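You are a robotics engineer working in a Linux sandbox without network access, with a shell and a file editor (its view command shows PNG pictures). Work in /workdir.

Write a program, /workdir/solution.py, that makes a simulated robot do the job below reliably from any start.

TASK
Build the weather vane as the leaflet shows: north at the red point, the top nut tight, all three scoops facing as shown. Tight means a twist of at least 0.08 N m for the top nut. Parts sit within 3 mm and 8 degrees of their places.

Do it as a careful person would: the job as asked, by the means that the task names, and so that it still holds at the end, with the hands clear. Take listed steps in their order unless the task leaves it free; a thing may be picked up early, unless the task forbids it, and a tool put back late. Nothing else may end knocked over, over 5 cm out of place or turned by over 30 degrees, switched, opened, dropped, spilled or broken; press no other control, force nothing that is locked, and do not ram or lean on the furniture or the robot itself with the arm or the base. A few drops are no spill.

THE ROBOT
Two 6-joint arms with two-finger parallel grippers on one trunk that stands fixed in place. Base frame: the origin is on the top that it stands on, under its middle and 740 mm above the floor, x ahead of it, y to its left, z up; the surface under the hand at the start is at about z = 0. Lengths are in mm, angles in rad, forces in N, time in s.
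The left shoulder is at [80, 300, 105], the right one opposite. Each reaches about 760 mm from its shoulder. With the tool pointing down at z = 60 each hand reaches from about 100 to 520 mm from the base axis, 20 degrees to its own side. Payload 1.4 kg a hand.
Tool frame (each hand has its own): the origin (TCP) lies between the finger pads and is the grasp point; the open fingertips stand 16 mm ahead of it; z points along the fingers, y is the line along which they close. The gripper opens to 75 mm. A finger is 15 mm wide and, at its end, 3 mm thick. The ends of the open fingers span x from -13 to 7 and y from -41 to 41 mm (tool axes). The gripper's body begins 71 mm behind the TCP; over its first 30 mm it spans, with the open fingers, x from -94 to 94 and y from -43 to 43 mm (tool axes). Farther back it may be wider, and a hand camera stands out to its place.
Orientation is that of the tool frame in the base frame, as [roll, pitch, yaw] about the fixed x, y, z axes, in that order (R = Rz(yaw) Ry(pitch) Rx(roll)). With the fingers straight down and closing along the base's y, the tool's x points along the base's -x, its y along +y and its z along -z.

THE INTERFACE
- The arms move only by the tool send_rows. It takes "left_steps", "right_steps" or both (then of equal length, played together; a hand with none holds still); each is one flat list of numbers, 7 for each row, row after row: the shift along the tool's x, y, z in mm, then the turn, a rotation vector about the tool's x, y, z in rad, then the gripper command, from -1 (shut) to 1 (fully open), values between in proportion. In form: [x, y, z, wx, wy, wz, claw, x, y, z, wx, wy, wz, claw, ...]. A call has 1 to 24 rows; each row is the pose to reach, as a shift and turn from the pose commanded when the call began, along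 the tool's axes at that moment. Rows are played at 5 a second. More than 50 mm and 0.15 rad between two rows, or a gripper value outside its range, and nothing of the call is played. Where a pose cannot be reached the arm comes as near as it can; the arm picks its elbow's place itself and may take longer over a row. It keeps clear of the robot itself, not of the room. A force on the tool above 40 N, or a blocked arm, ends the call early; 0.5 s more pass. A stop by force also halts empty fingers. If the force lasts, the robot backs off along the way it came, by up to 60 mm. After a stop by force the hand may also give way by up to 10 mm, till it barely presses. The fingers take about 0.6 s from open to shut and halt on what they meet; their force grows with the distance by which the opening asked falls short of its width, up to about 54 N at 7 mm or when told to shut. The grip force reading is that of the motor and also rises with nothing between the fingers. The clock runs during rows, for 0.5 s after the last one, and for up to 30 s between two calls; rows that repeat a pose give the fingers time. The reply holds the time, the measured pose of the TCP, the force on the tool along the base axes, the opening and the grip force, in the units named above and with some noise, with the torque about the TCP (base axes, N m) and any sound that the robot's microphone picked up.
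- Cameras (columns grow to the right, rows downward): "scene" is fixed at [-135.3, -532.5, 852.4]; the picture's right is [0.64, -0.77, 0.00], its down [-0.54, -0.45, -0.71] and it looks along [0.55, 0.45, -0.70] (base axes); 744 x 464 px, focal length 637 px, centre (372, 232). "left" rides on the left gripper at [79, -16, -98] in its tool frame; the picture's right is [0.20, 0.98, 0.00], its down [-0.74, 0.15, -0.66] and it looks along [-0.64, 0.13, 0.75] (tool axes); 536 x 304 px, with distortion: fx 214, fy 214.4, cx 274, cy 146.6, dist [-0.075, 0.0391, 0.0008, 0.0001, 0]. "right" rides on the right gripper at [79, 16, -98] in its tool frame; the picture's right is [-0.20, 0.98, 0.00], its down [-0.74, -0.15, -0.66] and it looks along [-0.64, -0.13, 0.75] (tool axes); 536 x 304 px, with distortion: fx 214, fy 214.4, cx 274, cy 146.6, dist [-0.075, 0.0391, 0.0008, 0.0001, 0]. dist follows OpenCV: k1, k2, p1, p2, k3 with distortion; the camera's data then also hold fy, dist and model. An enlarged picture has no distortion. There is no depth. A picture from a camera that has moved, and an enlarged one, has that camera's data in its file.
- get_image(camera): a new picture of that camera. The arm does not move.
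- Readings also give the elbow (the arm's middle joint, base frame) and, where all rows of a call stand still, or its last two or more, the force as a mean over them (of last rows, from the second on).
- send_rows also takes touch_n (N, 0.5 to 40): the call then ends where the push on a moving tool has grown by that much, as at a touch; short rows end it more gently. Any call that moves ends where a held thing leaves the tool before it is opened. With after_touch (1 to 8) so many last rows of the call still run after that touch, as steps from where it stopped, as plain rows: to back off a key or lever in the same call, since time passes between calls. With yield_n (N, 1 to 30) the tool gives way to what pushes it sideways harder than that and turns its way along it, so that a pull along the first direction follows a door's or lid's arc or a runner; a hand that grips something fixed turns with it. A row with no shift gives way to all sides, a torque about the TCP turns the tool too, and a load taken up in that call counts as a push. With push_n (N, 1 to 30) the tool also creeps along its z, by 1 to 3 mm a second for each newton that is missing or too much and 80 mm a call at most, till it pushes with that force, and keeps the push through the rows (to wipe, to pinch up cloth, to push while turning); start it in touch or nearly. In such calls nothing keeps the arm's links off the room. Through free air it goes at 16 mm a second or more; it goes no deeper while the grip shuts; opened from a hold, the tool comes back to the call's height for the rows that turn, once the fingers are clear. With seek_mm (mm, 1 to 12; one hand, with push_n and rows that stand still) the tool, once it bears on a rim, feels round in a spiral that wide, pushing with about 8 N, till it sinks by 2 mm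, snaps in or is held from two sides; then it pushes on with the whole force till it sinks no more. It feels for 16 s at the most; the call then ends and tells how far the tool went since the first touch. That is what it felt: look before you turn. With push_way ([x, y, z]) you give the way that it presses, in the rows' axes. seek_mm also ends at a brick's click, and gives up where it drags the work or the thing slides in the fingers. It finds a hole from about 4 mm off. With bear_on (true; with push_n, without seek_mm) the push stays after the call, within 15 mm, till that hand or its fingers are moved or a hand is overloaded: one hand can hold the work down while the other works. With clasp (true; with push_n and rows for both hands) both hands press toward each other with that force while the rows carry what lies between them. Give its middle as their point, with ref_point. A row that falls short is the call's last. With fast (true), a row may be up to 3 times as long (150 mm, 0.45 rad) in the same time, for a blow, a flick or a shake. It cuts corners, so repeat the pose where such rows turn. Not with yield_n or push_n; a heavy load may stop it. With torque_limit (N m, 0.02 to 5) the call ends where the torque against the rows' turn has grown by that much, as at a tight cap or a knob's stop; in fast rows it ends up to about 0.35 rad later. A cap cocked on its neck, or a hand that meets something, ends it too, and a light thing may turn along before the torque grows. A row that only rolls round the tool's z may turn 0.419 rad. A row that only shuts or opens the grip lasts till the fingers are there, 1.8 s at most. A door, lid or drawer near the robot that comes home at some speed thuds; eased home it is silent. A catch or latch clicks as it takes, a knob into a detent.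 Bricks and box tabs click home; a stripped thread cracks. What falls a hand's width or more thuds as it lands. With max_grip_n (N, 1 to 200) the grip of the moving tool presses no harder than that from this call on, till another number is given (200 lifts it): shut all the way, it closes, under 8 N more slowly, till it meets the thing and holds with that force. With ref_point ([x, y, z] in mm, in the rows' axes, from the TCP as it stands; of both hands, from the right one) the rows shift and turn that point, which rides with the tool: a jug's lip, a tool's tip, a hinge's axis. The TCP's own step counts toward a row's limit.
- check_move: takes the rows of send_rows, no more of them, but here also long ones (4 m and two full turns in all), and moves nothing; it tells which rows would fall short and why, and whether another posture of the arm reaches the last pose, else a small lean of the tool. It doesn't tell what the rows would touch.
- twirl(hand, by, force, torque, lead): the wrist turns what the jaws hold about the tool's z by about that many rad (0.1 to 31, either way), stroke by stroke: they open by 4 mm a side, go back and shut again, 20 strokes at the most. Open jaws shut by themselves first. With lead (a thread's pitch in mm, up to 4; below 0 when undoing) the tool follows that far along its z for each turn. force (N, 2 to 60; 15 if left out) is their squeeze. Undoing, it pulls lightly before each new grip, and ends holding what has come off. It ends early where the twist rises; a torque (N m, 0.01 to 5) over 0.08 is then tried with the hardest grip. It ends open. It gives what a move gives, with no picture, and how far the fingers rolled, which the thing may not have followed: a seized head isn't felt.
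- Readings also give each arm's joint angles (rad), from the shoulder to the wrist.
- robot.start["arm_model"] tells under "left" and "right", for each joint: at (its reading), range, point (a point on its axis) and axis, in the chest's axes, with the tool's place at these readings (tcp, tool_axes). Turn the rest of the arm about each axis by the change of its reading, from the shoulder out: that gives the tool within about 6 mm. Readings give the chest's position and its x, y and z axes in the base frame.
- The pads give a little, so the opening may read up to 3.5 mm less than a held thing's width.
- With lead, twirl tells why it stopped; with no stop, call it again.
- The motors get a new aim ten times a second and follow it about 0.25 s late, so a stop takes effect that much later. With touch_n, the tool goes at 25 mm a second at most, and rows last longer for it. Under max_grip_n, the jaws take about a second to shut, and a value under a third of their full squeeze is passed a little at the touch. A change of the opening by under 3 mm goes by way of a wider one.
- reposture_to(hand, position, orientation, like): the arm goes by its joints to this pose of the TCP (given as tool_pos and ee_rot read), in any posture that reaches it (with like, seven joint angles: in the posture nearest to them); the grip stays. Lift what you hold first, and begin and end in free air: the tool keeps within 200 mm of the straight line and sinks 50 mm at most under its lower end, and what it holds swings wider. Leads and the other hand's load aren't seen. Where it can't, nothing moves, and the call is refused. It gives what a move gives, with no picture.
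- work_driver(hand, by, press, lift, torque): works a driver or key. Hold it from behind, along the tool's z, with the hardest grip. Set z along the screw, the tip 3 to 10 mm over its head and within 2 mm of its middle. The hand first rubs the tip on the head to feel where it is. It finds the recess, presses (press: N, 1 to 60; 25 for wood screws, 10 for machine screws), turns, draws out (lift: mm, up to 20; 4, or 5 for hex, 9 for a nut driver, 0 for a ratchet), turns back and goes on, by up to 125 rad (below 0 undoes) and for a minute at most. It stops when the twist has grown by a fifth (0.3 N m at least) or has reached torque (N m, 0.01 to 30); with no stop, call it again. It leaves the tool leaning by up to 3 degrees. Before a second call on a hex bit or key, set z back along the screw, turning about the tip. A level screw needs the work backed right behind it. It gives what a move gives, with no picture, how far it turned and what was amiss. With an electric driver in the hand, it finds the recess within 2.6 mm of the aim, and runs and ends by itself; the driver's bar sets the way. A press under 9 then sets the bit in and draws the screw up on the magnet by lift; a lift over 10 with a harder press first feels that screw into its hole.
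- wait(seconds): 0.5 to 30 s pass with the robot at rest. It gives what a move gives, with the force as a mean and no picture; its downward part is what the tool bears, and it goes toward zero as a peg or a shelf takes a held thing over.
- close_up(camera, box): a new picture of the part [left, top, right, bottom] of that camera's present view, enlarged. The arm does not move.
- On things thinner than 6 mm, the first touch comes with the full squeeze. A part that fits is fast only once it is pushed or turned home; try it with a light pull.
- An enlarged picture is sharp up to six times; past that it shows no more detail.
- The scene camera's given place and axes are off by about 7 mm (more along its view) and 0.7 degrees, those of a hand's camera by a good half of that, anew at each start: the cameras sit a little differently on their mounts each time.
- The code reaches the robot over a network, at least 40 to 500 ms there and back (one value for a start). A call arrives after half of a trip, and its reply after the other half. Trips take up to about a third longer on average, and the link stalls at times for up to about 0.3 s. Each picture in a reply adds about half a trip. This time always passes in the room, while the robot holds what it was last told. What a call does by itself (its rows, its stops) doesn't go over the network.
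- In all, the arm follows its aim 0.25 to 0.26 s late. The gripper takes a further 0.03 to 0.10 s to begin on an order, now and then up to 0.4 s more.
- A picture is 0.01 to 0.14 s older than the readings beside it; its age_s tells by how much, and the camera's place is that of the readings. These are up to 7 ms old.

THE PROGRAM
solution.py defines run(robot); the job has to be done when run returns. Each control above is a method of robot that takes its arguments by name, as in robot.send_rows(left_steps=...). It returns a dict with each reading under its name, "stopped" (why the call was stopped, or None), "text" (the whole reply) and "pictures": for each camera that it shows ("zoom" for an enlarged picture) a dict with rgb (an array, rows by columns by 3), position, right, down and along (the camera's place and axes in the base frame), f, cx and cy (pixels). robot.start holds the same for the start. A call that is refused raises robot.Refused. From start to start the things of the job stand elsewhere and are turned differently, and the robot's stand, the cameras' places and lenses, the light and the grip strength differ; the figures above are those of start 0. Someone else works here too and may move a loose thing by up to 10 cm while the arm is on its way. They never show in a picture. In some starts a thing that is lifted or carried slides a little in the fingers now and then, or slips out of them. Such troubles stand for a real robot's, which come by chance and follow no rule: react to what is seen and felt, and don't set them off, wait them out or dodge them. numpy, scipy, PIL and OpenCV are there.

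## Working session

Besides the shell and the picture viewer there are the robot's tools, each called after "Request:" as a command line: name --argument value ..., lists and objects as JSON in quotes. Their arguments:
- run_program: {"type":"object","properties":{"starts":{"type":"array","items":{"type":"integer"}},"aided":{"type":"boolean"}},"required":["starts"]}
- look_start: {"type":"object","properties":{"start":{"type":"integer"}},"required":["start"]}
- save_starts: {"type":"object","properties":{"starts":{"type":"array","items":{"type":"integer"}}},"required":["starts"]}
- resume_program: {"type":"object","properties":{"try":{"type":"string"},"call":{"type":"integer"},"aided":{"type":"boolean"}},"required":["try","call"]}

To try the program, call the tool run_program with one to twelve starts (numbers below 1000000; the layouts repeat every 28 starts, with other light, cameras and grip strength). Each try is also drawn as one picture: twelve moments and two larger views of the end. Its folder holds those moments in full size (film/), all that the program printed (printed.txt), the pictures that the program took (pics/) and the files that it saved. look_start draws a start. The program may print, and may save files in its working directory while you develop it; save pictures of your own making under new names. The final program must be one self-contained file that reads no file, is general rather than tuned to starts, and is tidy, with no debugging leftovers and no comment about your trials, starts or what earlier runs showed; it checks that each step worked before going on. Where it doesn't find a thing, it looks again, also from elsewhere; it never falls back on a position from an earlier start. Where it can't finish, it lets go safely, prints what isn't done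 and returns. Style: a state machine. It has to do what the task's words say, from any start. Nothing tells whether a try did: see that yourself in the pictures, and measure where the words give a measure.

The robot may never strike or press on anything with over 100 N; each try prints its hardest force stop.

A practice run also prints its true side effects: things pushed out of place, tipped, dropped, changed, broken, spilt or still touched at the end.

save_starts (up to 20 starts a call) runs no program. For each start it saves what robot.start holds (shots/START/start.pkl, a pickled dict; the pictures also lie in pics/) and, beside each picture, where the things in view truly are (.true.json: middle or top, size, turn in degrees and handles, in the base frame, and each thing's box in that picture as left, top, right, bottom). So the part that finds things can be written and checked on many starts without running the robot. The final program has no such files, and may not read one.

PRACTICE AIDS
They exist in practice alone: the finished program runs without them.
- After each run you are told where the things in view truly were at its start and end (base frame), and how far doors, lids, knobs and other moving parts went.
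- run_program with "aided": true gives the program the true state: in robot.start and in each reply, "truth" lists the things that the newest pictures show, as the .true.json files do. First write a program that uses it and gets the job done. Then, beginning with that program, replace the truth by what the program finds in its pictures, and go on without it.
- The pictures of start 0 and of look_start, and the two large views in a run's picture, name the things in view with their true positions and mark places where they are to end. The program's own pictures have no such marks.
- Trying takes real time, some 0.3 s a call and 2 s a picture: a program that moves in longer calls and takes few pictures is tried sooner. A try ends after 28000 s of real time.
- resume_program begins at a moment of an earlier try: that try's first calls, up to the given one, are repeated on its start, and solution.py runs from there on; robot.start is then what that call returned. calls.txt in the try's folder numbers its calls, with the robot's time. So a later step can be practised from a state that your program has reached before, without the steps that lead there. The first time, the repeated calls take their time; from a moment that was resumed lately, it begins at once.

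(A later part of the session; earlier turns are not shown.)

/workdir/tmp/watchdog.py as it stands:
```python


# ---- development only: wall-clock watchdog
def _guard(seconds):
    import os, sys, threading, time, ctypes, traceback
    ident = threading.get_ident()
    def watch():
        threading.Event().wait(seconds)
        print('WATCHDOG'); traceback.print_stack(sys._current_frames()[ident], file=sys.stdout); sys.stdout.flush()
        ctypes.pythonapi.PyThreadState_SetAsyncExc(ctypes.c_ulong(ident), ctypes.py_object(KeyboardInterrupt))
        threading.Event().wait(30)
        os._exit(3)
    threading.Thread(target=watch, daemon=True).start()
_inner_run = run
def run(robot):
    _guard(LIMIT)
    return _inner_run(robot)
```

```bash
cd /workdir; cat src/l_hand.py
```

```text
# ---------------------------------------------------------------- handling the parts

GRIP_FORCES = {**dict.fromkeys((*SIGNS, 'scoop'), 30), **dict.fromkeys(STACK, 22)}


def approach(room, arm, tool, opening):
    """Brings the open hand to where it starts straight for a pose."""
    q = arm.joints(backed_by(tool, (0, BACK_OFF)))
    room.make_way(arm, q, arm.load(opening))
    room.travel(arm, q[1], opening)


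def grasp(arm, thing, plan):
    """Moves the open fingers round a part and shuts them on it."""
    tool = thing.pose @ plan.grip
    arm.glide(backed_by(tool, [25])[0], 20)
    arm.glide(tool, 8, 1)
    arm.settle(tool, 1.2)
    arm.set_jaws(0, 2, max_grip_n=GRIP_FORCES[thing.kind])
    report(arm, 'shut')
    width = arm.reading('grip_width')
    if arm.empty or not plan.width - 5 < width < plan.width + 2.5:
        raise Setback(f'the fingers have missed the {thing.kind}')
    offset = difference(inv(tool) @ arm.tool, np.eye(4)) * [1, 0, 1, 0, 1, 0]
    arm.held, arm.grip = thing, inv(plan.grip @ nudged(np.eye(4), offset))


def lift(room, arm):
    """Raises the held part out of whatever it stands in or on."""
    part = arm.tool @ arm.grip
    local = apply(inv(room.base.pose), part[:3, 3])
    on_mast = arm.held.kind in STACK and norm(local[:2]) < 8
    height = max(MAST_TOP + 10 - local[2], 0) if on_mast else 20
    way = part[:3, 2] if part[2, 2] > 0.96 and not on_mast else Z
    arm.glide(shifted(arm.tool, height * way), 5, 1)


def let_go(arm, spare=9):
    arm.set_jaws(min(arm.reading('grip_width') + 1.5 + spare, 75), 1)
    arm.held = None


def withdraw(room, arm):
    """Draws the empty hand away from what it is close to."""
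    start, load, obstacles = arm.aimed, arm.load(), room.obstacles(arm)
    ways = [(way, length) for length in (35, 20) for way in (-start[:3, 2], unit(Z - start[:3, 2]), Z)]

    def merit(choice):
        q = arm.joints(np.array([shifted(start, choice[0] * choice[1] * share) for share in (0.3, 0.6, 1)]))
        return min(room.clearance(arm, q, load, obstacles, 10).min(), 1) + choice[1] / 30 if slack(q).min() > 0.01 else -np.inf

    way, length = max(ways, key=lambda choice: round(merit(choice), 1))
    if merit((way, length)) > -np.inf:
        arm.glide(shifted(start, way * length), 10, 1)


class Guide:
    """Leads the foot of a held part about its seat, while the springs of the arm's joints press it gently."""

    def __init__(self, arm, seat, foot=np.eye(4)):
        self.arm, self.seat, self.hold = arm, seat @ foot, arm.grip @ foot
        self.state = np.r_[difference(inv(self.seat) @ arm.aimed @ self.hold, np.eye(4)), np.zeros(3)]

    @property
    def height(self):
        return (inv(self.seat) @ self.arm.tool @ self.hold)[2, 3]

    @staticmethod
    def stage(rows, height, down=0.0, shift=(0, 0), push=(0, 0), turn=(0, 0, 0)):
        """Where the foot is to be after some rows, and the forces with which it is to press; in the seat's frame."""
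        return rows, np.r_[shift, height, turn, push, -down]

    def go(self, *stages, rest=2):
        """Plays stages. Returns how far the foot then stands above where it was sent."""
        rows = []
        for count, end in stages:
            for state in np.linspace(self.state, end, count + 1)[1:]:
                foot = self.seat @ pose(state[:3], rot(state[3:6]))
                rows.append(self.arm.pressing(foot @ inv(self.hold), foot[:3, 3], self.seat[:3, :3] @ state[6:]))
            self.state = end
        stopped = self.arm.play(rows, rest)
        report(self.arm, 'guide %s h=%.1f' % (self.state[[2, 8]], self.height), self.seat @ inv(self.hold) @ self.arm.grip)
        if stopped:
            raise Setback(f'the {self.arm.name} arm was held up ({stopped})')
        return self.height - self.state[2]

    def sink(self, height, down, *stages, give=2.2):
        """Plays stages that end at a height; if the foot hangs, it is rubbed round. Returns whether it gets there."""
        if self.go(*stages) < give:
            return True
        rounds = [self.stage(1, height + 1, down, push=force * np.array([np.cos(angle), np.sin(angle)]))
                  for angle, force in zip(np.arange(20) * 0.65, np.linspace(0.8, 2.4, 20))]
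        return self.go(*rounds, self.stage(2, height, down)) < give

    def relax(self):
        self.go(self.stage(3, max(self.height, 0), turn=self.state[3:6]), rest=1)


def thread_on(arm, seat, top):
    """Lowers a part over the tip of the mast, which stands top above its seat. Returns whether it gets home."""
    guide, stage = Guide(arm, seat), Guide.stage
    if not (guide.sink(top - 4, 0.8, stage(5, top - 2), stage(3, top - 4, 0.8))
            and guide.sink(top - 15, 1.0, stage(5, top - 12, 0.5), stage(4, top - 15, 1.0))):
        return False
    for height in np.linspace(top - 15, 2, int(top / 45) + 2)[1:]:
        if not guide.sink(height, 0.5, stage(12, height, 0.5), give=4):
            return False
    guide.go(stage(4, 0, 2))
    guide.relax()
    return True


# How a tab or stem is set into its socket: its foot, how deep it goes, by how much it is tilted and set
# aside along x and y, how far its lowest corner then dips, and how hard it is swept across.
Plug = collections.namedtuple('Plug', 'foot depth tilts offsets dip sweep')
SIGN_PLUG = Plug(np.eye(4), SOCKET_TOP - DISC_TOP, np.array([7, 5]) * DEG, np.array([1.6, 2.2]), 0.0, 1.2)
SCOOP_PLUG = Plug(pose((STEM_BACK, 0, STEM_END)), WHEEL_SOCKET_TOP - WHEEL_SOCKET_FLOOR, np.array([18, 9]) * DEG,
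                  np.array([2.4, 2.2]), 1.0, 1.6)


def tilt_of(plug, way):
    return np.cross(Z, np.r_[plug.tilts * way, 0])


def tilt_ways(room, arm, seat, plug):
    """The ways to which the held part can be tilted over its socket, the easiest first."""
    ways = [np.array(way) for way in itertools.product((1, -1), repeat=2)]
    tools = np.array([seat @ plug.foot @ pose((plug.depth - 1) * Z, rot(tilt_of(plug, way))) @ inv(arm.grip @ plug.foot)
                      for way in ways])
    q = arm.joints(tools)
    good = slack(q) > 0.04
    gaps = room.clearance(arm, q[good], hand_balls(arm.side, arm.reading('grip_width')), room.obstacles(arm), 12)
    merits = np.minimum(slack(q[good]), 0.3) * 30 + gaps
    return [np.array(ways)[good][i] for i in np.argsort(-merits) if gaps[i] > 0.5] or [np.zeros(2)]


def plug_in(arm, seat, plug, way):
    """Dips one corner of the tilted foot into the socket, sweeps it to the far wall, rights it and lets it sink."""
    guide, stage = Guide(arm, seat, plug.foot), Guide.stage
    top, tilt, aside, push = plug.depth - plug.dip, tilt_of(plug, way), -way * plug.offsets, way * plug.sweep
    lag = guide.go(stage(5, plug.depth + 4, 0, aside, turn=tilt), stage(5, top + 0.3, 2.5, aside, turn=tilt),
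                   stage(8, top - 0.5, 2.5, push=push, turn=tilt), stage(5, top - 2.5, 3, push=0.7 * push, turn=tilt / 2),
                   stage(5, top - 5, 3, push=0.25 * push))
    if lag > 2.2 or not guide.sink(0, 3, stage(6, 0, 3)):
        return False
    guide.go(stage(3, 0, 5))
    guide.relax()
    return True


def lay_down(arm, seat):
    guide = Guide(arm, seat)
    guide.go(Guide.stage(6, 4), Guide.stage(4, 0, 1))
    guide.relax()


# ---------------------------------------------------------------- the nut

STROKE_STEP, ROW_TURN, NUT_TRAVEL, TIGHT_RISE = 5 * DEG, 0.13, 6.0, 0.12


def turning_room(room, arm, seat, grip, count):
    """The postures of a hand that turns the nut clockwise step by step, and which of them it can take."""
    q = arm.joints(np.array([seat @ spin(-STROKE_STEP * step) @ grip for step in range(count)]))
    free = comfort(q) > 0.03
    free[free] = room.clearance(arm, q[free], hand_balls(arm.side, 40), room.obstacles(but=[room.part('nut')]), 10) > 2
    return q, free


def start_nut(room, arm, seat):
    """Sets the nut on the tip of the mast and gives it a first turn. Returns whether it took."""
    guide, stage, top = Guide(arm, seat), Guide.stage, MAST_TOP - STACK['nut']
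    if not guide.sink(top - 3.5, 2.5, stage(5, top - 2, 1), stage(4, top - 3.5, 2.5), give=1.6):
        return False
    _, free = turning_room(room, arm, shifted(seat, NUT_TRAVEL * Z), inv(arm.grip), 20)
    span = max(np.argmin(np.r_[free, False]) - 1, 0) * STROKE_STEP
    guide.go(stage(int(span / ROW_TURN) + 1, guide.height - 0.3, 2.5, turn=-span * Z))
    guide.relax()
    return True


def plan_strokes(room, seat):
    """The arm and grip with the longest stroke: arm, grip, the nut's pose at its start, its span, its postures."""
    choices = []
    for arm, lean in itertools.product(room.arms, (25, 35, 45, 55)):
        grip = leaning(11 * Z, 0, lean * DEG) @ pose((3, 0, -6))
        q, free = turning_room(room, arm, seat, grip, 110)
        for first in np.nonzero(free)[0]:
            steps = min(np.argmin(np.r_[free[first:], False]) - 1, 26)
            start = seat @ spin(-STROKE_STEP * first)
            if steps > 5 and comfort(arm.joints(backed_by(start @ grip, (BACK_OFF,))))[0] > 0:
                postures = q[first:first + steps + 1]
                merit = steps + 10 * comfort(postures).min() - abs(lean - 38) / 10
                choices.append((merit, arm, grip, start, steps * STROKE_STEP, postures))
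    if not choices:
        raise Setback('no hand can turn the nut')
    return max(choices, key=lambda choice: choice[0])[1:]


def tighten_nut(room):
    """Turns the nut down stroke by stroke, until it holds against the fingers twice running."""
    nut, stage = room.part('nut'), Guide.stage
    seat = room.base.pose @ pose(STACK['nut'] * Z)
    height = float(np.clip(nut.pose[2, 3] - seat[2, 3], 0, NUT_TRAVEL))
    arm, grip, start, span, postures = plan_strokes(room, shifted(seat, 3 * Z))
    room.make_way(arm, postures, arm.load(40))
    start, rows, firm = shifted(start, -3 * Z), int(span / ROW_TURN) + 1, 0
    tool = shifted(start, height * Z) @ grip
    approach(room, arm, tool, 40)
    arm.glide(backed_by(tool, [25])[0], 20)
    arm.glide(tool, 8, 1)
    arm.grip = inv(grip)
    guide = Guide(arm, start)
    guide.go(stage(rows, height, turn=-span * Z))
    idle = arm.reading('wrist_torque')[2]
    for _ in range(int((NUT_TRAVEL + 2.5) * 2 * np.pi / span)):
        guide.go(stage(rows, height), rest=0)
        arm.set_jaws(0, 1, max_grip_n=GRIP_FORCES['nut'])
        if abs(arm.reading('grip_width') - 25) > 3:
            raise Setback('the fingers have missed the nut')
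        height = max(height - span / (2 * np.pi), 0)
        guide.go(stage(rows, height, 1, turn=-span * Z))
        firm = firm + 1 if arm.reading('wrist_torque')[2] - idle > TIGHT_RISE else 0
        note('stroke', round(height, 1), 'torque', arm.reading('wrist_torque')[2], 'idle', idle)
        guide.go(stage(1, height, turn=-(span - 2 * DEG) * Z), rest=0)
        arm.set_jaws(40)
        nut.pose = shifted(seat, height * Z)
        if firm == 2:
            break
    withdraw(room, arm)
    if firm < 2:
        raise Setback('the nut does not come tight')
    nut.pose = seat


# ---------------------------------------------------------------- turning the wheel

def plan_push(room, turn):
    """Postures in which shut fingertips come down beside a socket, push the wheel round and rise again; or None."""
    wheel, rotor, way = room.part('wheel'), room.rotor(), np.sign(turn)
    turns = np.r_[np.zeros(4), np.linspace(0, turn, int(abs(turn) / 0.12) + 2), np.full(3, turn)]
    behind = np.r_[np.full(4, 14.0), np.zeros(len(turns) - 7), np.full(3, 9.0)] + 11.5
    heights = np.r_[50, 32, 15, np.zeros(len(turns) - 5), 20, 45] + 6.5
    moves, best = np.array([room.about_mast(-turn) for turn in turns]), (1.5, None, None)
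    for arm, socket, lean, veer in itertools.product(room.arms, range(3), (20, 35, 50), (-30, 0, 30)):
        angles = socket * 2 * np.pi / 3 + turns - way * behind / 62
        tips = apply(wheel.pose, np.c_[62 * np.cos(angles), 62 * np.sin(angles), heights])
        heading = azimuth(tips.mean(0) - [60, 300 * arm.side, 0]) + veer * DEG
        q = arm.joints(np.array([leaning(tip, heading, lean * DEG) @ pose((-3, 0, -14)) for tip in tips]))
        if comfort(q).min() > 0.03:
            load = hand_balls(arm.side, 0)
            gap = room.clearance(arm, q, load, room.obstacles(but=rotor), 12).min() + 4
            centres, radii = arm.balls(q, load[load[:, 2] < -2])
            centres = centres @ moves[:, :3, :3].transpose(0, 2, 1) + moves[:, None, :3, 3]
            gap = min(gap, room.gaps(centres, radii, rotor[:1], 12).min() + 5, room.gaps(centres, radii, rotor[1:], 12).min() - 2)
            best = max(best, (gap + 5 * min(comfort(q).min(), 0.3), arm, q), key=lambda choice: choice[0])
    return best[1:] if best[1] else None


def turn_wheel(room, turn):
    """Pushes the wheel round by this angle, or by as much of it as a hand can."""
    other_way = turn - np.sign(turn) * 2 * np.pi
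    for angle in (turn, turn / 2, other_way, other_way / 2, turn / 3, other_way / 4):
        push = plan_push(room, angle)
        if push:
            arm, q = push
            room.make_way(arm, q, arm.load(0))
            room.travel(arm, q[0], 0)
            arm.follow(q[1:4], 10)
            arm.follow(q[4:-3], 5, 2)
            turn_rotor(room, angle)
            arm.follow(q[-3:], 10)
            return
    raise Setback('no hand can turn the wheel')
```

```bash
cd /workdir; cat src/m_states.py tmp/dev.py tmp/full.py xb.sh
```

```text
# ---------------------------------------------------------------- the job

class Builder:
    """The job as a state machine: each state is a method that returns the next one."""

    MOST_STATES, MOST_SETBACKS, MOST_SETBACKS_A_PART = 500, 30, 9

    def __init__(self, robot):
        link = Link(robot)
        self.robot, self.room = robot, Room([Arm(link, 'left'), Arm(link, 'right')])
        self.calibrated = self.tight = False
        self.thing = self.plan = None
        self.relaying, self.fit_tries, self.wheel_turns = False, 0, 0
        self.unreviewed, self.setbacks = None, collections.Counter()

    def run(self, state):
        for _ in range(self.MOST_STATES):
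            try:
                checkpoint(self, state)
                state = state()
            except (Setback, self.robot.Refused) as trouble:
                print(f'Setback: {trouble}.')
                self.setbacks[self.thing] += 1
                if self.setbacks[self.thing] > self.MOST_SETBACKS_A_PART or self.setbacks.total() > self.MOST_SETBACKS:
                    break
                state = self.recover
            if state is None:
                break
        self.finish()

    def calibrate(self):
        """Finds the base, and learns by it how the arms differ from their readings."""
        if self.room.base is None:
            find_base(self.room)
        for arm in self.room.arms:
            learn_arm(self.room, arm)
            self.room.park(arm)
        self.calibrated = True
        return self.survey

    def survey(self):
        survey(self.room, self.room.things, False)
        return self.choose

    def choose(self):
        """Takes up the next step of the leaflet; after the last, every part is looked at once more."""
        room = self.room
        if room.part('nut').fitted and not self.tight:
            self.thing = room.part('nut')
            return self.tighten
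        todo = [thing for thing in room.things if not thing.fitted]
        if todo:
            alike = [thing for thing in todo if thing.kind == todo[0].kind]
            self.thing, self.wheel_turns = min(alike, key=lambda t: (self.setbacks[t], t.pose is None)), 0
            self.unreviewed = None
            if self.thing.kind == 'scoop':
                find_wheel(room)
            return self.locate
        if self.unreviewed is None:
            self.unreviewed = room.things[::-1]
        if not self.unreviewed:
            return None
        self.thing = self.unreviewed[0]
        return self.check

    def locate(self):
        """Looks at the part from close by, and searches for it if it is not where it was."""
        room, thing = self.room, self.thing
        for fallen in (None, thing.last is not None, True):
            if fallen is not None:
                survey(room, [thing], fallen, thing.last)
            if thing.pose is not None and inspect(room, thing):
                return self.prepare
        raise Setback(f'the {thing.kind} is not found')

    def prepare(self):
        """Chooses a hand and a grip; if none takes the part to its place, one that lays it down handier."""
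        room, thing = self.room, self.thing
        room.bound_leaflet()
        planner, goal = Planner(room, thing), goal_of(room, thing.kind, 0.6 + 1.5 * self.wheel_turns)
        either_end = thing.kind == 'sleeve' and thing.pose[2, 2] < 0.9
        starts = [thing.pose, thing.pose @ SLEEVE_FLIP] if either_end else [thing.pose]
        for self.relaying, find in ((False, planner.plan), (True, functools.partial(plan_relay, planner))):
            plans = [plan for plan in (find(start, goal) for start in starts) if plan]
            if plans:
                break
        else:
            raise Setback(f'no grip is found for the {thing.kind}')
        self.plan = min(plans, key=lambda plan: plan.cost)
        thing.pose = self.plan.start
        note('plan', thing.kind, self.plan.arm.name, 'cost %.1f lean %.0f' % (self.plan.cost, angle_between(self.plan.grip[:3, 2], -Z) / DEG), 'turn', round(self.plan.turn / DEG, 1), 'relay', self.relaying)
        return self.turn if self.plan.turn else self.take

    def turn(self):
        """Brings a free socket of the wheel round to where the hand can serve it."""
        self.wheel_turns += 1
        if self.wheel_turns > 4:
            raise Setback('the wheel does not come round')
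        turn_wheel(self.room, self.plan.turn)
        find_wheel(self.room)
        return self.prepare

    def take(self):
        room, thing, plan = self.room, self.thing, self.plan
        approach(room, plan.arm, thing.pose @ plan.grip, plan.width + plan.spare)
        seen = look_at(room, plan.arm, thing)
        if seen is None or norm(apply(seen, thing.shape.middle) - thing.centre) > 6:
            raise Setback(f'the {thing.kind} is not where it was')
        thing.pose = seen
        grasp(plan.arm, thing, plan)
        lift(room, plan.arm)
        self.fit_tries = 0
        return self.carry

    def carry(self):
        """Sees how the part lies in the hand and takes it to above its place, if it can go there so."""
        room, thing, arm = self.room, self.thing, self.plan.arm
        seen = fit_held(room, arm, [arm.look(apply(arm.tool @ arm.grip, np.vstack(thing.shape.corners)), 20)])
        if self.relaying or self.fit_tries > 3 or not seen:
            return self.put_down
        plan = Planner(room, thing).plan_held(arm, goal_of(room, thing.kind))
        if plan is None:
            return self.put_down
        self.plan = plan
        self.go_above()
        return self.fit

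    def go_above(self):
        arm, plan = self.plan.arm, self.plan
        q = arm.joints(raised_by(plan.seat @ inv(arm.grip), (plan.rise, plan.rise / 2, 0)))
        self.room.make_way(arm, q, arm.load())
        self.room.travel(arm, q[0])
        return q

    def put_down(self):
        """Lays the held part on a free spot, to take it anew."""
        room, thing, arm = self.room, self.thing, self.plan.arm
        planner, places = Planner(room, thing), resting_places(room, thing)
        if self.relaying:
            places = Goal([self.plan.seat, *places.poses], places.rise, np.r_[-5, places.costs])
        plan = planner.plan_held(arm, places) or planner.plan_held(arm, any_way_down(arm, places))
        if plan is None:
            raise Setback(f'the {thing.kind} cannot be laid down')
        self.plan, self.relaying = plan, True
        self.go_above()
        lay_down(arm, plan.seat)
        let_go(arm)
        thing.pose = plan.seat
        thing.last = thing.centre
        withdraw(room, arm)
        return self.locate

    def fit(self):
        """Lines the part up with its place by the cameras of both hands, and sets it there by feel."""
        room, thing, arm = self.room, self.thing, self.plan.arm
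        self.fit_tries += 1
        target = room.part('wheel') if thing.kind == 'scoop' else room.base
        plug = SCOOP_PLUG if thing.kind == 'scoop' else SIGN_PLUG if thing.kind in SIGNS else None
        top, foot = (plug.depth, plug.foot) if plug else (MAST_TOP - STACK[thing.kind], np.eye(4))
        place, seat = inv(target.pose) @ self.plan.seat, self.plan.seat
        mouth = shifted(seat @ foot, top * Z)
        postures = arm.joints(raised_by(seat @ inv(arm.grip), (self.plan.rise, top / 2, 0)))
        lookers = side_view(room, arm, postures, apply(mouth, box(16, 16, (-12, 25))))
        points = apply(mouth, box(24, 24, (-50, 40)) if thing.kind in STACK else box(44, 44, (-16, 50)))
        for height in (top + 4, None):
            measure(room, arm, lookers, target, points)
            seat = target.pose @ place
            if height:
                arm.glide(shifted(seat, height * Z) @ inv(arm.grip), 4, 2)
        if plug:
            ways = tilt_ways(room, arm, seat, plug)
            home = plug_in(arm, seat, plug, ways[(self.fit_tries - 1) % len(ways)])
        elif thing.kind == 'nut':
            home, seat = start_nut(room, arm, seat), shifted(seat, NUT_TRAVEL * Z)
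        else:
            home = thread_on(arm, seat, top)
        if not home:
            raise Setback(f'the {thing.kind} does not go in')
        let_go(arm)
        thing.pose, thing.fitted = seat, True
        withdraw(room, arm)
        return self.check

    def check(self):
        """Looks whether the part sits at its place; one that does not is taken up again."""
        room, thing, astray = self.room, self.thing, []
        for attempt in range(5):
            arm = room.arms[attempt] if attempt < 2 else visit_fitted(room, thing, attempt)
            found = sight_fitted(room, arm, thing) if arm else None
            if found:
                step = difference(found.pose, thing.pose)
                if norm(step[:3]) < 2.6 and norm(step[3:5]) < 6 * DEG and (thing.kind in STACK or abs(step[5]) < 7 * DEG):
                    self.unreviewed = self.unreviewed and self.unreviewed[1:]
                    return self.choose
                astray.append(found)
        if thing.kind == 'nut':
            self.tight = False
        thing.last = thing.centre
        if len(astray) < 2:
            thing.pose, thing.fitted = None, False
            raise Setback(f'the {thing.kind} is not seen at its place')
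        thing.note(max(astray, key=lambda f: f.score))
        thing.fitted = thing.kind == 'nut'
        raise Setback(f'the {thing.kind} does not sit right')

    def tighten(self):
        tighten_nut(self.room)
        self.tight = True
        return self.check

    def recover(self):
        """Frees the hands after a setback, and goes on from what is still held."""
        room, holder = self.room, None
        for arm in room.arms:
            if arm.held and arm.empty:
                arm.held.last, arm.held.pose = arm.tool[:3, 3], None
                arm.held = None
            if arm.held:
                holder = arm
            elif room.base is not None:
                if arm.opening == 0 and not arm.empty:
                    let_go(arm)
                if room.clearance(arm, arm.q[None], arm.load(), room.obstacles())[0] < 8:
                    withdraw(room, arm)
        if holder:
            lift(room, holder)
            return self.carry
        return self.choose if self.calibrated else self.calibrate

    def finish(self):
        """Leaves the hands empty and clear, and tells what is not done."""
        room = self.room
        for arm in room.arms:
            try:
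                if arm.held and not arm.empty:
                    self.put_down()
                room.park(arm)
            except (Setback, self.robot.Refused) as trouble:
                print(f'Setback: {trouble}.')
        undone = [thing.kind for thing in room.things if not thing.fitted] + ['tightening the nut'] * (not self.tight)
        print(f'Not done: {", ".join(undone)}.' if undone else 'The weather vane is built.')


def run(robot):
    builder = Builder(robot)
    builder.run(builder.calibrate)

# ---- development helpers
import pickle, time, os, builtins
def note(*a):
    with open('log.txt', 'a') as f: builtins.print(*a, file=f)
np.set_printoptions(precision=2, suppress=True, linewidth=170)
_shown = [0]
def show(name, view, items, found=None, before=None):
    im = (255 * (view.rgb / 255.) ** 0.7).astype(np.uint8).copy()
    for sh, T in items:
        t = Trace(sh, T, view, None, 400)
        if t.count:
            for p in t.pixels: cv2.circle(im, tuple(np.round(p * 16).astype(int)), 10, (0, 255, 0), -1, cv2.LINE_AA, 4)
    _shown[0] += 1
    text = '%03d %s' % (_shown[0], name) + (' %.2f' % found.score if found else '')
    cv2.putText(im, text, (4, 14), 0, 0.5, (255, 0, 255), 1)
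    os.makedirs('dbg', exist_ok=True)
    cv2.imwrite('dbg/%03d.jpg' % _shown[0], im[:, :, ::-1])
    keep = dict(vars(view)); keep.pop('log'); keep.pop('layers'); keep.pop('known'); keep['blockers'] = [(_kind(s), T, m) for s, T, m in view.blockers]
    pickle.dump((name, keep, [(_kind(s), T) for s, T in items], before), open('dbg/%03d.pkl' % _shown[0], 'wb'))
    note(text, difference(found.pose, before) * [1, 1, 1, 57.3, 57.3, 57.3] if before is not None else '')
def _kind(s):
    return next((k for k, v in {**SHAPES, 'base': BASE, 'racks': RACKS}.items() if v is s), None)
LOG = []
def report(arm, what, ref=None):
    LOG.append((what, arm.side, arm.aim, arm.read_pose(), {k: v for k, v in arm.link.readings.items() if k.startswith(arm.name)}, arm.grip)); pickle.dump(LOG, open('log.pkl', 'wb'))
    r = arm.link.readings; d = difference(arm.read_pose(), arm.aim) * [1, 1, 1, 57.3, 57.3, 57.3]
    extra = [l for l in r['text'].split('\n') if not l.startswith(('left', 'right', 'clock', 'chest', 'truth'))]
    note('  [%d t%.0f] %s lag' % (CALLS[0], r['clock'], what), d, 'F', np.array(r.get(arm.name + '_mean force', arm.reading('contact_force'))), 'w', arm.reading('grip_width'), arm.reading('gripper_force'),
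          '' if ref is None else difference(arm.tool @ arm.grip, ref) * [1, 1, 1, 57.3, 57.3, 57.3], r['stopped'] or '', ' '.join(extra)[:300])
SEEN = []; CALLS = [0]; SPENT = {}
class Counting:
    def __init__(self, robot): self._r = robot; self.start = robot.start; self.Refused = robot.Refused
    def __getattr__(self, name):
        def call(**k):
            t = time.time(); out = getattr(self._r, name)(**k); CALLS[0] += 1
            if out.get('stopped') or 'sound' in out.get('text', '').lower(): note('  !! call', CALLS[0], name, out.get('stopped'), [l for l in out['text'].split('\n') if 'sound' in l.lower() or 'stop' in l.lower()])
            for th in out.get('truth') or []:
                key = (th['name'], tuple(th['centre']), th['tilt'])
                if name != 'send_rows' and not any(k[0] == key[0] and norm(np.subtract(k[1], key[1])) < 2.5 and abs(k[2] - key[2]) < 3 for k in SEEN):
                    SEEN.append(key); note('     truth', CALLS[0], th['name'], th['centre'], th['yaw'], th['tilt'])
            s = SPENT.setdefault(name, [0, 0]); s[0] += 1; s[1] += round(time.time() - t, 2)
            return out
        return call
def save(room, name, **more):
    state = dict(calls=CALLS[0], base=room.base.pose, things=[(t.kind, t.pose) for t in room.things], more=more,
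                 arms=[dict(aim=a.aim, opening=a.opening, mount=a.mount, lens=a.lens, errors=a.errors, sightings=a.sightings, fingers=a.fingers, grip=a.grip, held=room.things.index(a.held) if a.held else None) for a in room.arms])
    pickle.dump(state, open(name + '.pkl', 'wb')); note('SAVED', name, 'after call', CALLS[0], 'cpu %.0f' % time.process_time(), SPENT)
def load(robot, path):
    state = pickle.load(open(path, 'rb')); link = Link(robot); arms = []
    things = [Thing(k, SHAPES[k], T) for k, T in state['things']]
    for name, d in zip(('left', 'right'), state['arms']):
        a = Arm.__new__(Arm); vars(a).update(d, link=link, name=name, side=1 if name == 'left' else -1)
        a.held = None if d['held'] is None else things[d['held']]; arms.append(a)
    room = Room(arms); room.set_base(state['base']); room.things = things; CALLS[0] = state['calls']
    return room, state['more']
def from_truth(room, truth):
    b = [t for t in truth if 'base' in t['name']][0]['centre']; W = room.base.pose @ inv(upright((b[0], b[1], 11)))
    for t in truth:
        kind = [k for k in SHAPES if k in t['name']]
        if kind and kind[0] != 'scoop':
            sh = SHAPES[kind[0]]; yaw = t['yaw'] * DEG + (np.pi / 2 if kind[0] in SIGNS else 0)
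            T = upright(t['centre'], yaw) @ pose((0, 0, -t['size'][2] / 2))
            room.things.append(Thing(kind[0], sh, W @ T))
def all_truth(n):
    import json
    tr = {}
    for c in ('scene', 'left', 'right'):
        for t in json.load(open(f'/workdir/shots/{n % 28}/pics/000_{c}.true.json'))['things']: tr[(t['name'], tuple(t['centre']))] = t
    return list(tr.values())
def start_number():
    return int(os.path.basename(os.getcwd()).split('start')[1].split('_')[0])
import io
def _names():
    g = globals(); d = {('class', k): v for k, v in g.items() if isinstance(v, type) and k in ('Builder', 'Room', 'Arm', 'Link', 'Thing', 'Plan', 'Goal', 'Block', 'Shape', 'Fit', 'Cloud')}
    d.update({('shape', k): v for k, v in SHAPES.items()}); d.update({('obj', k): g[k] for k in ('BASE', 'RACKS', 'TRUNK', 'FEET', 'TRAY')}); return d
def checkpoint(b, state):
    ids = {id(v): k for k, v in _names().items()}; ids[id(b.robot)] = 'robot'
    class P(pickle.Pickler):
        def persistent_id(self, o): return ids.get(id(o))
    link = b.room.arms[0].link; link.readings = {k: v for k, v in link.readings.items() if k not in ('pictures', 'truth')}
    os.makedirs('st', exist_ok=True); name = '%04d_%s_%s' % (CALLS[0], state.__name__, b.thing.kind if b.thing else '')
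    with open('st/' + name + '.pkl', 'wb') as f: P(f).dump((b, state.__name__, CALLS[0]))
    note('== STATE', name, 't=%.0f cpu=%.0f' % (link.readings['clock'], time.process_time()))
def restore(robot, path):
    names = _names(); names['robot'] = robot
    class U(pickle.Unpickler):
        def persistent_load(self, k): return names[k]
    b, state, CALLS[0] = U(open(path, 'rb')).load()
    return b, getattr(b, state)

import builtins
def print(*a, **k):
    note('>>>', *a); builtins.print('[%d]' % CALLS[0], *a, **k)

def run(robot):
    robot = Counting(robot); builder = Builder(robot)
    builder.run(builder.calibrate)
    note('END', SPENT, time.process_time())
#!/bin/bash
# usage: xb.sh LIMIT files...   (development build with watchdog)
L=$1; shift
(cat "$@"; echo; echo "LIMIT = $L"; cat tmp/watchdog.py) > solution.py; python3 -m py_compile solution.py
```

```bash
cd /workdir; cat tmp/lib.py | head -60; cat tmp/mo.py; echo; grep -n -i "sleeve\|>>>" runs/020_start30/log.txt | cut -c1-170 | head -70
```

```text
import pickle,glob,sys,json,time
for _f in sorted(glob.glob('/workdir/src/*.py')): exec(compile(open(_f).read(),_f,'exec'))
np.set_printoptions(precision=2,suppress=True,linewidth=170)
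def rd(r,h): return pose(r[h+'_tool_pos'],Rotation.from_euler('xyz',r[h+'_ee_rot']).as_matrix())
def draw(view,items,k=1,gamma=0.7):
    im=cv2.resize((255*(view.rgb/255.)**gamma).astype(np.uint8),None,fx=k,fy=k,interpolation=cv2.INTER_CUBIC)
    for sh,T,*c in items:
        t=Trace(sh,T,view,None,2000)
        if t.count:
            for p in t.pixels: cv2.circle(im,tuple(np.round(((p+.5)*k-.5)*16).astype(int)),10,c[0] if c else (0,255,0),-1,cv2.LINE_AA,4)
    return im
def mosaic(ims,n,f='/workdir/tmp/a.png'):
    h=max(i.shape[0] for i in ims);w=max(i.shape[1] for i in ims)
    ims=[np.pad(i,((0,h-i.shape[0]),(0,w-i.shape[1]),(0,0))) for i in ims]
    while len(ims)%n: ims.append(ims[0]*0)
    cv2.imwrite(f,np.vstack([np.hstack(ims[i:i+n]) for i in range(0,len(ims),n)])[:,:,::-1])

ALL={**SHAPES,'base':BASE,'racks':RACKS}
def dbg(run,i):
    name,d,items,before=pickle.load(open(f'/workdir/runs/{run}/dbg/{i:03d}.pkl','rb'))
    v=View.__new__(View); vars(v).update(d); v.blockers=[(ALL[k],T,m) for k,T,m in v.blockers if k]
    v.known=np.zeros(v.rgb.shape[:2],bool); v.layers={}
    v.log=np.log(cv2.GaussianBlur(v.rgb.astype(np.float32),(0,0),0.7)+14)
    return v,[(ALL[k],T) for k,T in items],before
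def crop(v,items,k=3,w=180,h=200,g=0.7):
    im=draw(v,items,k,g); c=v.project(apply(items[0][1],items[0][0].middle)); x=int(np.clip(c[0]-w/2,0,v.size[0]-w)); y=int(np.clip(c[1]-h/2,0,v.size[1]-h))
    return im[y*k:(y+h)*k,x*k:(x+w)*k]
import re
def logs(run,pat,after=''):
    L=open(f'/workdir/runs/{run}/log.txt').read()
    if after: L=L.split(after)[1]
    return [int(m.group(1)) for m in re.finditer(r'^(\d+) '+pat,L,re.M)]
def fake_room(run,state='cal'):
    B=pickle.load(open(f'/workdir/runs/{run}/{state}.pkl','rb'))['base']; n=int(run.split('start')[1].split('_')[0]); tr=all_truth(n)
    b=[t for t in tr if 'base' in t['name']][0]['centre']; W=B@inv(upright((b[0],b[1],11)))
    class A: held=None
    room=Room([A(),A()]); room.set_base(B)
    return room,[(k,apply(W,t['centre']),t['tilt'],t['yaw']) for t in tr for k in SHAPES if k in t['name']]
import sys,glob,cv2,numpy as np
run=sys.argv[1]; n=int(sys.argv[2]); k=float(sys.argv[3])
ids=[]
for a in sys.argv[4:]:
    if '-' in a: x,y=a.split('-'); ids+=range(int(x),int(y)+1)
    else: ids.append(int(a))
ims=[cv2.imread(f'runs/{run}/dbg/{i:03d}.jpg') for i in ids]; ims=[cv2.resize(cv2.resize(i,(536,304)),None,fx=k,fy=k,interpolation=cv2.INTER_AREA if k<1 else cv2.INTER_CUBIC) for i in ims if i is not None]
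while len(ims)%n: ims.append(ims[0]*0)
cv2.imwrite('tmp/a.png',np.vstack([np.hstack(ims[i:i+n]) for i in range(0,len(ims),n)]))

6:     truth 2 mast sleeve [459.0, 376.0, 44.0] 87.0 0
35:007 lead sleeve 0.40 [-33.78   7.53  -7.29   5.3    6.89  -0.36]
36:008 lead sleeve 0.35 [ 11.07 -20.6  -11.16 -69.04  68.43  70.8 ]
44:016 lead sleeve 0.43 [  0.87 -33.34   0.19 -68.79  69.23  69.14]
45:017 lead sleeve 0.41 [ -0.99 -24.75  -0.14 -69.39  69.39  69.14]
48:020 lead sleeve 0.45 [-22.55 -33.38   0.03 -69.55  69.12  69.55]
50:022 lead sleeve 0.45 [-12.58  -8.76   0.17 -19.23  88.6   19.27]
51:023 lead sleeve 0.20 [-13.71 -31.17  -0.59 -63.41  72.92  63.79]
53:025 lead sleeve 0.40 [  5.54 -22.39 -10.34 -69.    69.17  69.14]
54:026 lead sleeve 0.36 [ -0.28 -26.8   -8.3  -69.74  72.16  68.7 ]
56:028 lead sleeve 0.51 [   7.57    3.75   -7.13  128.75   -1.61 -124.86]
57:029 lead sleeve 0.47 [-31.8   -5.06  -0.71   1.23  84.29  -0.18]
59:031 lead sleeve 0.48 [  0.84 -29.49   0.12 -69.04  69.32  69.16]
60:032 lead sleeve 0.48 [ -1.14 -34.45  -0.28 -69.47  69.36  69.29]
182:== STATE 0190_locate_sleeve t=354 cpu=55
183:085 lead sleeve 0.32 [ -5.16 -23.47   0.53 -48.13  80.23  48.28]
185:087 lead sleeve 0.41 [ -6.18 -52.56 -11.32 -66.08  68.47  69.36]
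186:088 lead sleeve 0.50 [ -0.15 -56.98  -0.16 -69.56  69.1   69.62]
188:090 lead sleeve 0.50 [  3.27  10.01 -11.4  -86.07  56.7   85.88]
189:091 lead sleeve 0.53 [  7.09 -21.27  -0.39 -85.88  56.18  86.28]
191:093 lead sleeve 0.72 [  10.67   -4.71    5.86 -117.86   29.89   97.36]
192:094 lead sleeve 0.44 [-26.95 -51.46   0.2  -68.94  68.49  69.85]
194:096 lead sleeve 0.84 [ -6.42 -24.25  -8.92  -0.08  -0.14  -0.31]
195:097 lead sleeve 0.50 [  33.13    3.3    -4.   -134.12   -2.26  110.19]
197:099 lead sleeve 0.60 [ -5.97 -36.19   1.14 -69.64  67.84  71.8 ]
198:100 lead sleeve 0.34 [-52.7   -9.67  -0.1  -21.58  87.6   21.75]
200:102 lead sleeve 0.49 [  2.2  -34.6    0.01 -74.63  65.15  75.17]
201:103 lead sleeve 0.76 [-35.75  -9.61  -2.96 -22.45  84.62  -5.19]
203:105 lead sleeve 0.44 [-20.42   9.14  11.34   1.13 107.26  -0.99]
205:107 lead sleeve 0.59 [  9.99 -12.07   0.05 -96.68  48.14  94.62]
206:108 lead sleeve 0.44 [ 25.7   -4.51   0.02 -69.41  72.42  66.18]
208:110 lead sleeve 0.52 [ -6.22 -38.94   0.59 -64.84  73.29  63.54]
209:111 lead sleeve 0.53 [-10.19 -74.62 -11.46 -64.49  72.67  64.03]
211:113 lead sleeve 0.50 [-31.72  -4.95  -9.32  -0.09  78.84   0.3 ]
212:114 lead sleeve 0.45 [-35.48   1.32   4.58  -2.44  75.47   3.96]
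213:== STATE 0242_prepare_sleeve t=443 cpu=71
214:plan sleeve left cost 0.4 lean 70 turn 0.0 relay False
215:== STATE 0242_take_sleeve t=443 cpu=72
216:115 look sleeve 0.14 [-0.22  3.    1.87  0.51  0.04  0.96]
217:>>> Setback: the sleeve is not where it was.
218:== STATE 0245_recover_sleeve t=448 cpu=72
219:== STATE 0245_choose_sleeve t=448 cpu=72
220:== STATE 0245_locate_sleeve t=448 cpu=72
221:116 lead sleeve 0.46 [-19.2  -10.81  -9.96   0.65  88.66  -0.66]
223:118 lead sleeve 0.48 [ -2.38  -4.     0.07 -69.3   69.46  69.12]
224:119 lead sleeve 0.54 [  1.58 -28.69  -0.01 -69.15  69.39  69.17]
225:120 lead sleeve 0.50 [ -2.29 -30.15   0.04 -69.1   69.3   69.21]
227:122 lead sleeve 0.47 [-33.93 -12.77  14.64   0.17  92.01   0.03]
228:123 lead sleeve 0.32 [-8.47 -9.37 -8.65 -0.07  1.81  3.52]
230:125 lead sleeve 0.46 [ 34.46  -1.95  -5.14 -68.96  64.5   75.54]
231:126 lead sleeve 0.39 [  1.01 -33.08  -5.58 -70.47  72.18  67.06]
232:>>> Setback: the sleeve is not found.
233:== STATE 0264_recover_sleeve t=477 cpu=78
234:== STATE 0264_choose_sleeve t=477 cpu=78
235:== STATE 0264_locate_sleeve t=477 cpu=78
237:128 lead sleeve 0.77 [ 10.4   -1.4   14.9  -92.99  45.34  90.72]
238:129 lead sleeve 0.52 [-35.33   8.42  -0.49   0.08  83.18   0.84]
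239:130 lead sleeve 0.60 [  34.38    7.28   -5.87  131.67    5.15 -118.21]
240:== STATE 0270_prepare_sleeve t=487 cpu=79
241:>>> Setback: no grip is found for the sleeve.
242:== STATE 0270_recover_sleeve t=487 cpu=85
243:== STATE 0270_choose_sleeve t=487 cpu=85
244:== STATE 0270_locate_sleeve t=487 cpu=85
245:131 lead sleeve 0.57 [-40.46   2.6    5.01  -1.16  88.24   1.21]
247:133 lead sleeve 0.58 [-18.47  -1.59   0.7   -7.38  88.94   7.93]
248:134 lead sleeve 0.40 [ -1.11 -30.81   0.13 -69.44  69.31  69.28]
250:136 lead sleeve 0.47 [-30.42  -2.77   1.82   1.64  87.69  -1.6 ]
251:137 lead sleeve 0.48 [ -1.71 -33.72   0.76 -66.89  67.94  69.73]
253:139 lead sleeve 0.46 [  11.32    0.4     2.17 -114.05   13.51  127.49]
255:141 lead sleeve 0.72 [ 12.47 -18.49 -11.65 -64.22  75.99  77.49]
```

```bash
cd /workdir; python3 tmp/mo.py 020_start30 4 0.7 84 85 86 87 88 89 90 92 93 95 96 101 103 114 115 128
```

```text
(no output)
```

View /workdir/tmp/a.png

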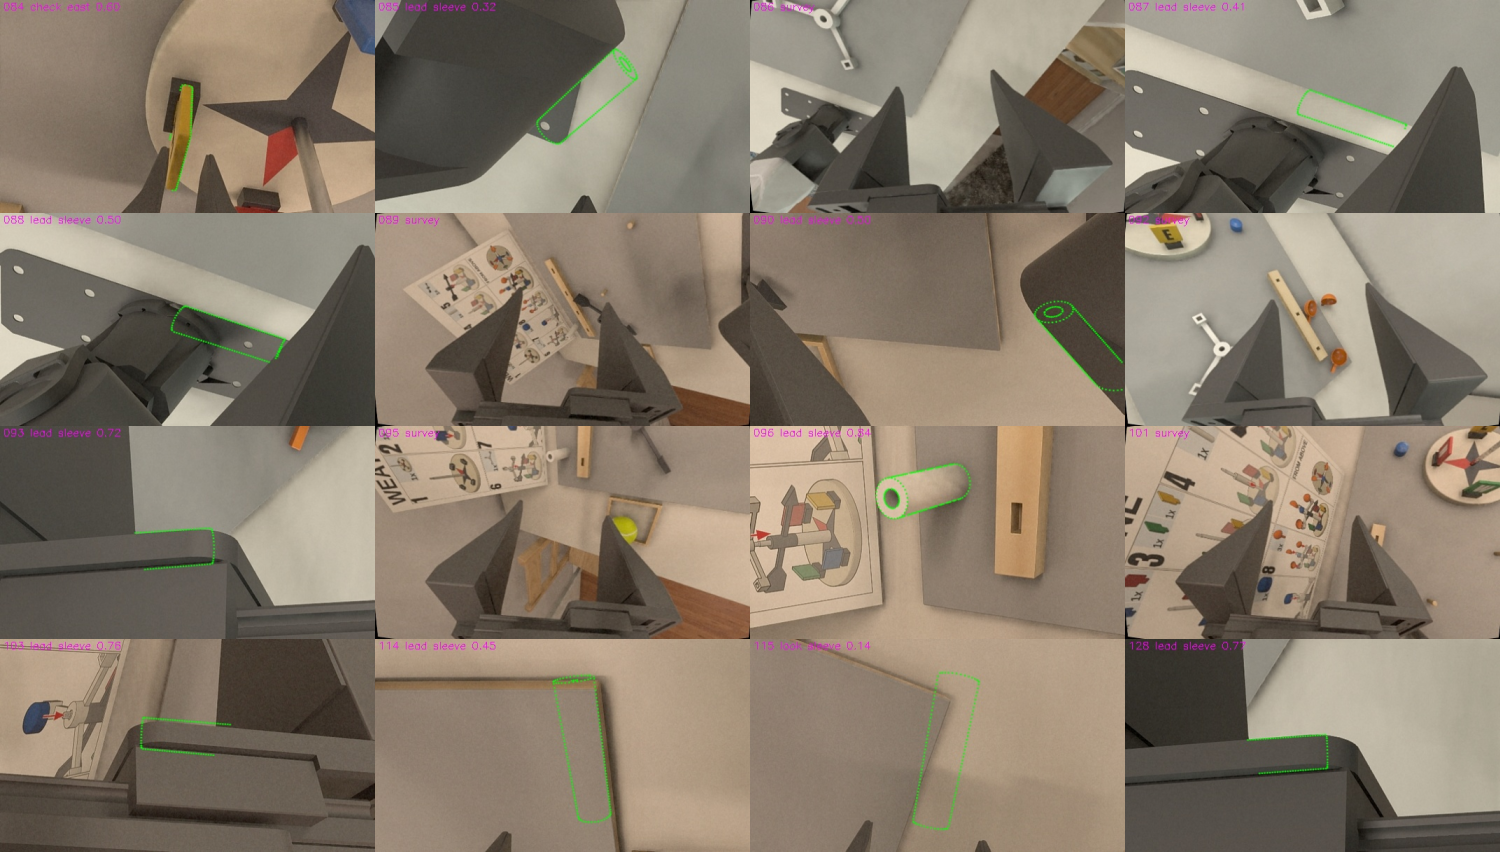

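```bash
cd /workdir; grep -n -i "sleeve\|>>>" runs/020_start53/log.txt | grep -v "lead sleeve 0.[0-5]" | cut -c1-170 | head -50
```

```text
6:     truth 2 mast sleeve [393.0, 551.0, 44.0] 82.0 4
40:012 lead sleeve 0.80 [-21.09 -43.28  -0.17 -49.36  81.16  48.57]
193:== STATE 0204_locate_sleeve t=401 cpu=63
204:106 lead sleeve 0.61 [23.87 47.38 -8.73  1.5  -1.07 12.31]
210:112 lead sleeve 0.71 [ -4.55 -32.5   -0.79 -70.11  69.93  69.12]
211:113 lead sleeve 0.60 [ 15.24   6.    12.04  -1.02 100.8   -3.87]
218:== STATE 0246_prepare_sleeve t=482 cpu=77
219:>>> Setback: no grip is found for the sleeve.
220:== STATE 0246_recover_sleeve t=482 cpu=82
221:== STATE 0246_choose_sleeve t=482 cpu=82
222:== STATE 0246_locate_sleeve t=482 cpu=82
224:== STATE 0248_prepare_sleeve t=491 cpu=82
225:>>> Setback: no grip is found for the sleeve.
226:== STATE 0248_recover_sleeve t=491 cpu=87
227:== STATE 0248_choose_sleeve t=491 cpu=87
228:== STATE 0248_locate_sleeve t=491 cpu=87
237:129 lead sleeve 0.64 [-14.75 -47.77   0.21 -56.79  77.    56.24]
246:>>> Setback: the sleeve is not found.
247:== STATE 0276_recover_sleeve t=554 cpu=97
248:== STATE 0276_choose_sleeve t=554 cpu=97
249:== STATE 0276_locate_sleeve t=554 cpu=97
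268:>>> Setback: the sleeve is not found.
269:== STATE 0307_recover_sleeve t=614 cpu=107
270:== STATE 0307_choose_sleeve t=614 cpu=107
271:== STATE 0307_locate_sleeve t=614 cpu=107
282:166 lead sleeve 0.72 [-19.92 -40.71  -0.17 -47.26  80.78  47.21]
285:169 lead sleeve 0.68 [-62.69   5.22  -0.01   1.99  89.84  -2.18]
294:>>> Setback: the sleeve is not found.
295:== STATE 0341_recover_sleeve t=675 cpu=117
296:== STATE 0341_choose_sleeve t=675 cpu=117
297:== STATE 0341_locate_sleeve t=675 cpu=117
303:183 lead sleeve 0.67 [ 19.67  -8.8  -14.38 -73.62  60.3   63.  ]
306:186 lead sleeve 0.78 [  4.99 -52.17  -5.25 -60.24  63.09 104.08]
321:201 lead sleeve 0.76 [ -0.25 -37.23  -0.15 -69.43  69.07  69.49]
324:204 lead sleeve 0.75 [  4.71 -58.02  -4.73 -70.97  57.08  74.3 ]
331:211 lead sleeve 0.72 [  9.4   -9.81 -10.19 -68.22  59.2   79.69]
338:>>> Setback: the sleeve is not found.
339:== STATE 0406_recover_sleeve t=794 cpu=138
340:== STATE 0406_choose_sleeve t=794 cpu=138
341:== STATE 0406_locate_sleeve t=794 cpu=138
353:229 lead sleeve 0.71 [  12.71  -13.3     0.65 -105.58   35.39  106.61]
358:234 lead sleeve 0.65 [  9.09   1.84 -11.65 -29.62  76.22  34.65]
359:235 lead sleeve 0.73 [  3.94 -22.58   0.05 -73.66  66.63  73.35]
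363:>>> Setback: the sleeve is not found.
364:== STATE 0440_recover_sleeve t=858 cpu=150
365:== STATE 0440_choose_sleeve t=858 cpu=150
366:== STATE 0440_locate_sleeve t=858 cpu=150
374:246 lead sleeve 0.78 [ 28.27 -57.99   0.56 -71.52  63.86  65.99]
379:251 lead sleeve 0.61 [ -6.74  -9.72   0.41 -20.68  87.59  20.95]
387:259 lead sleeve 0.65 [-29.76   8.18  11.19   0.68  97.99  -0.39]
```

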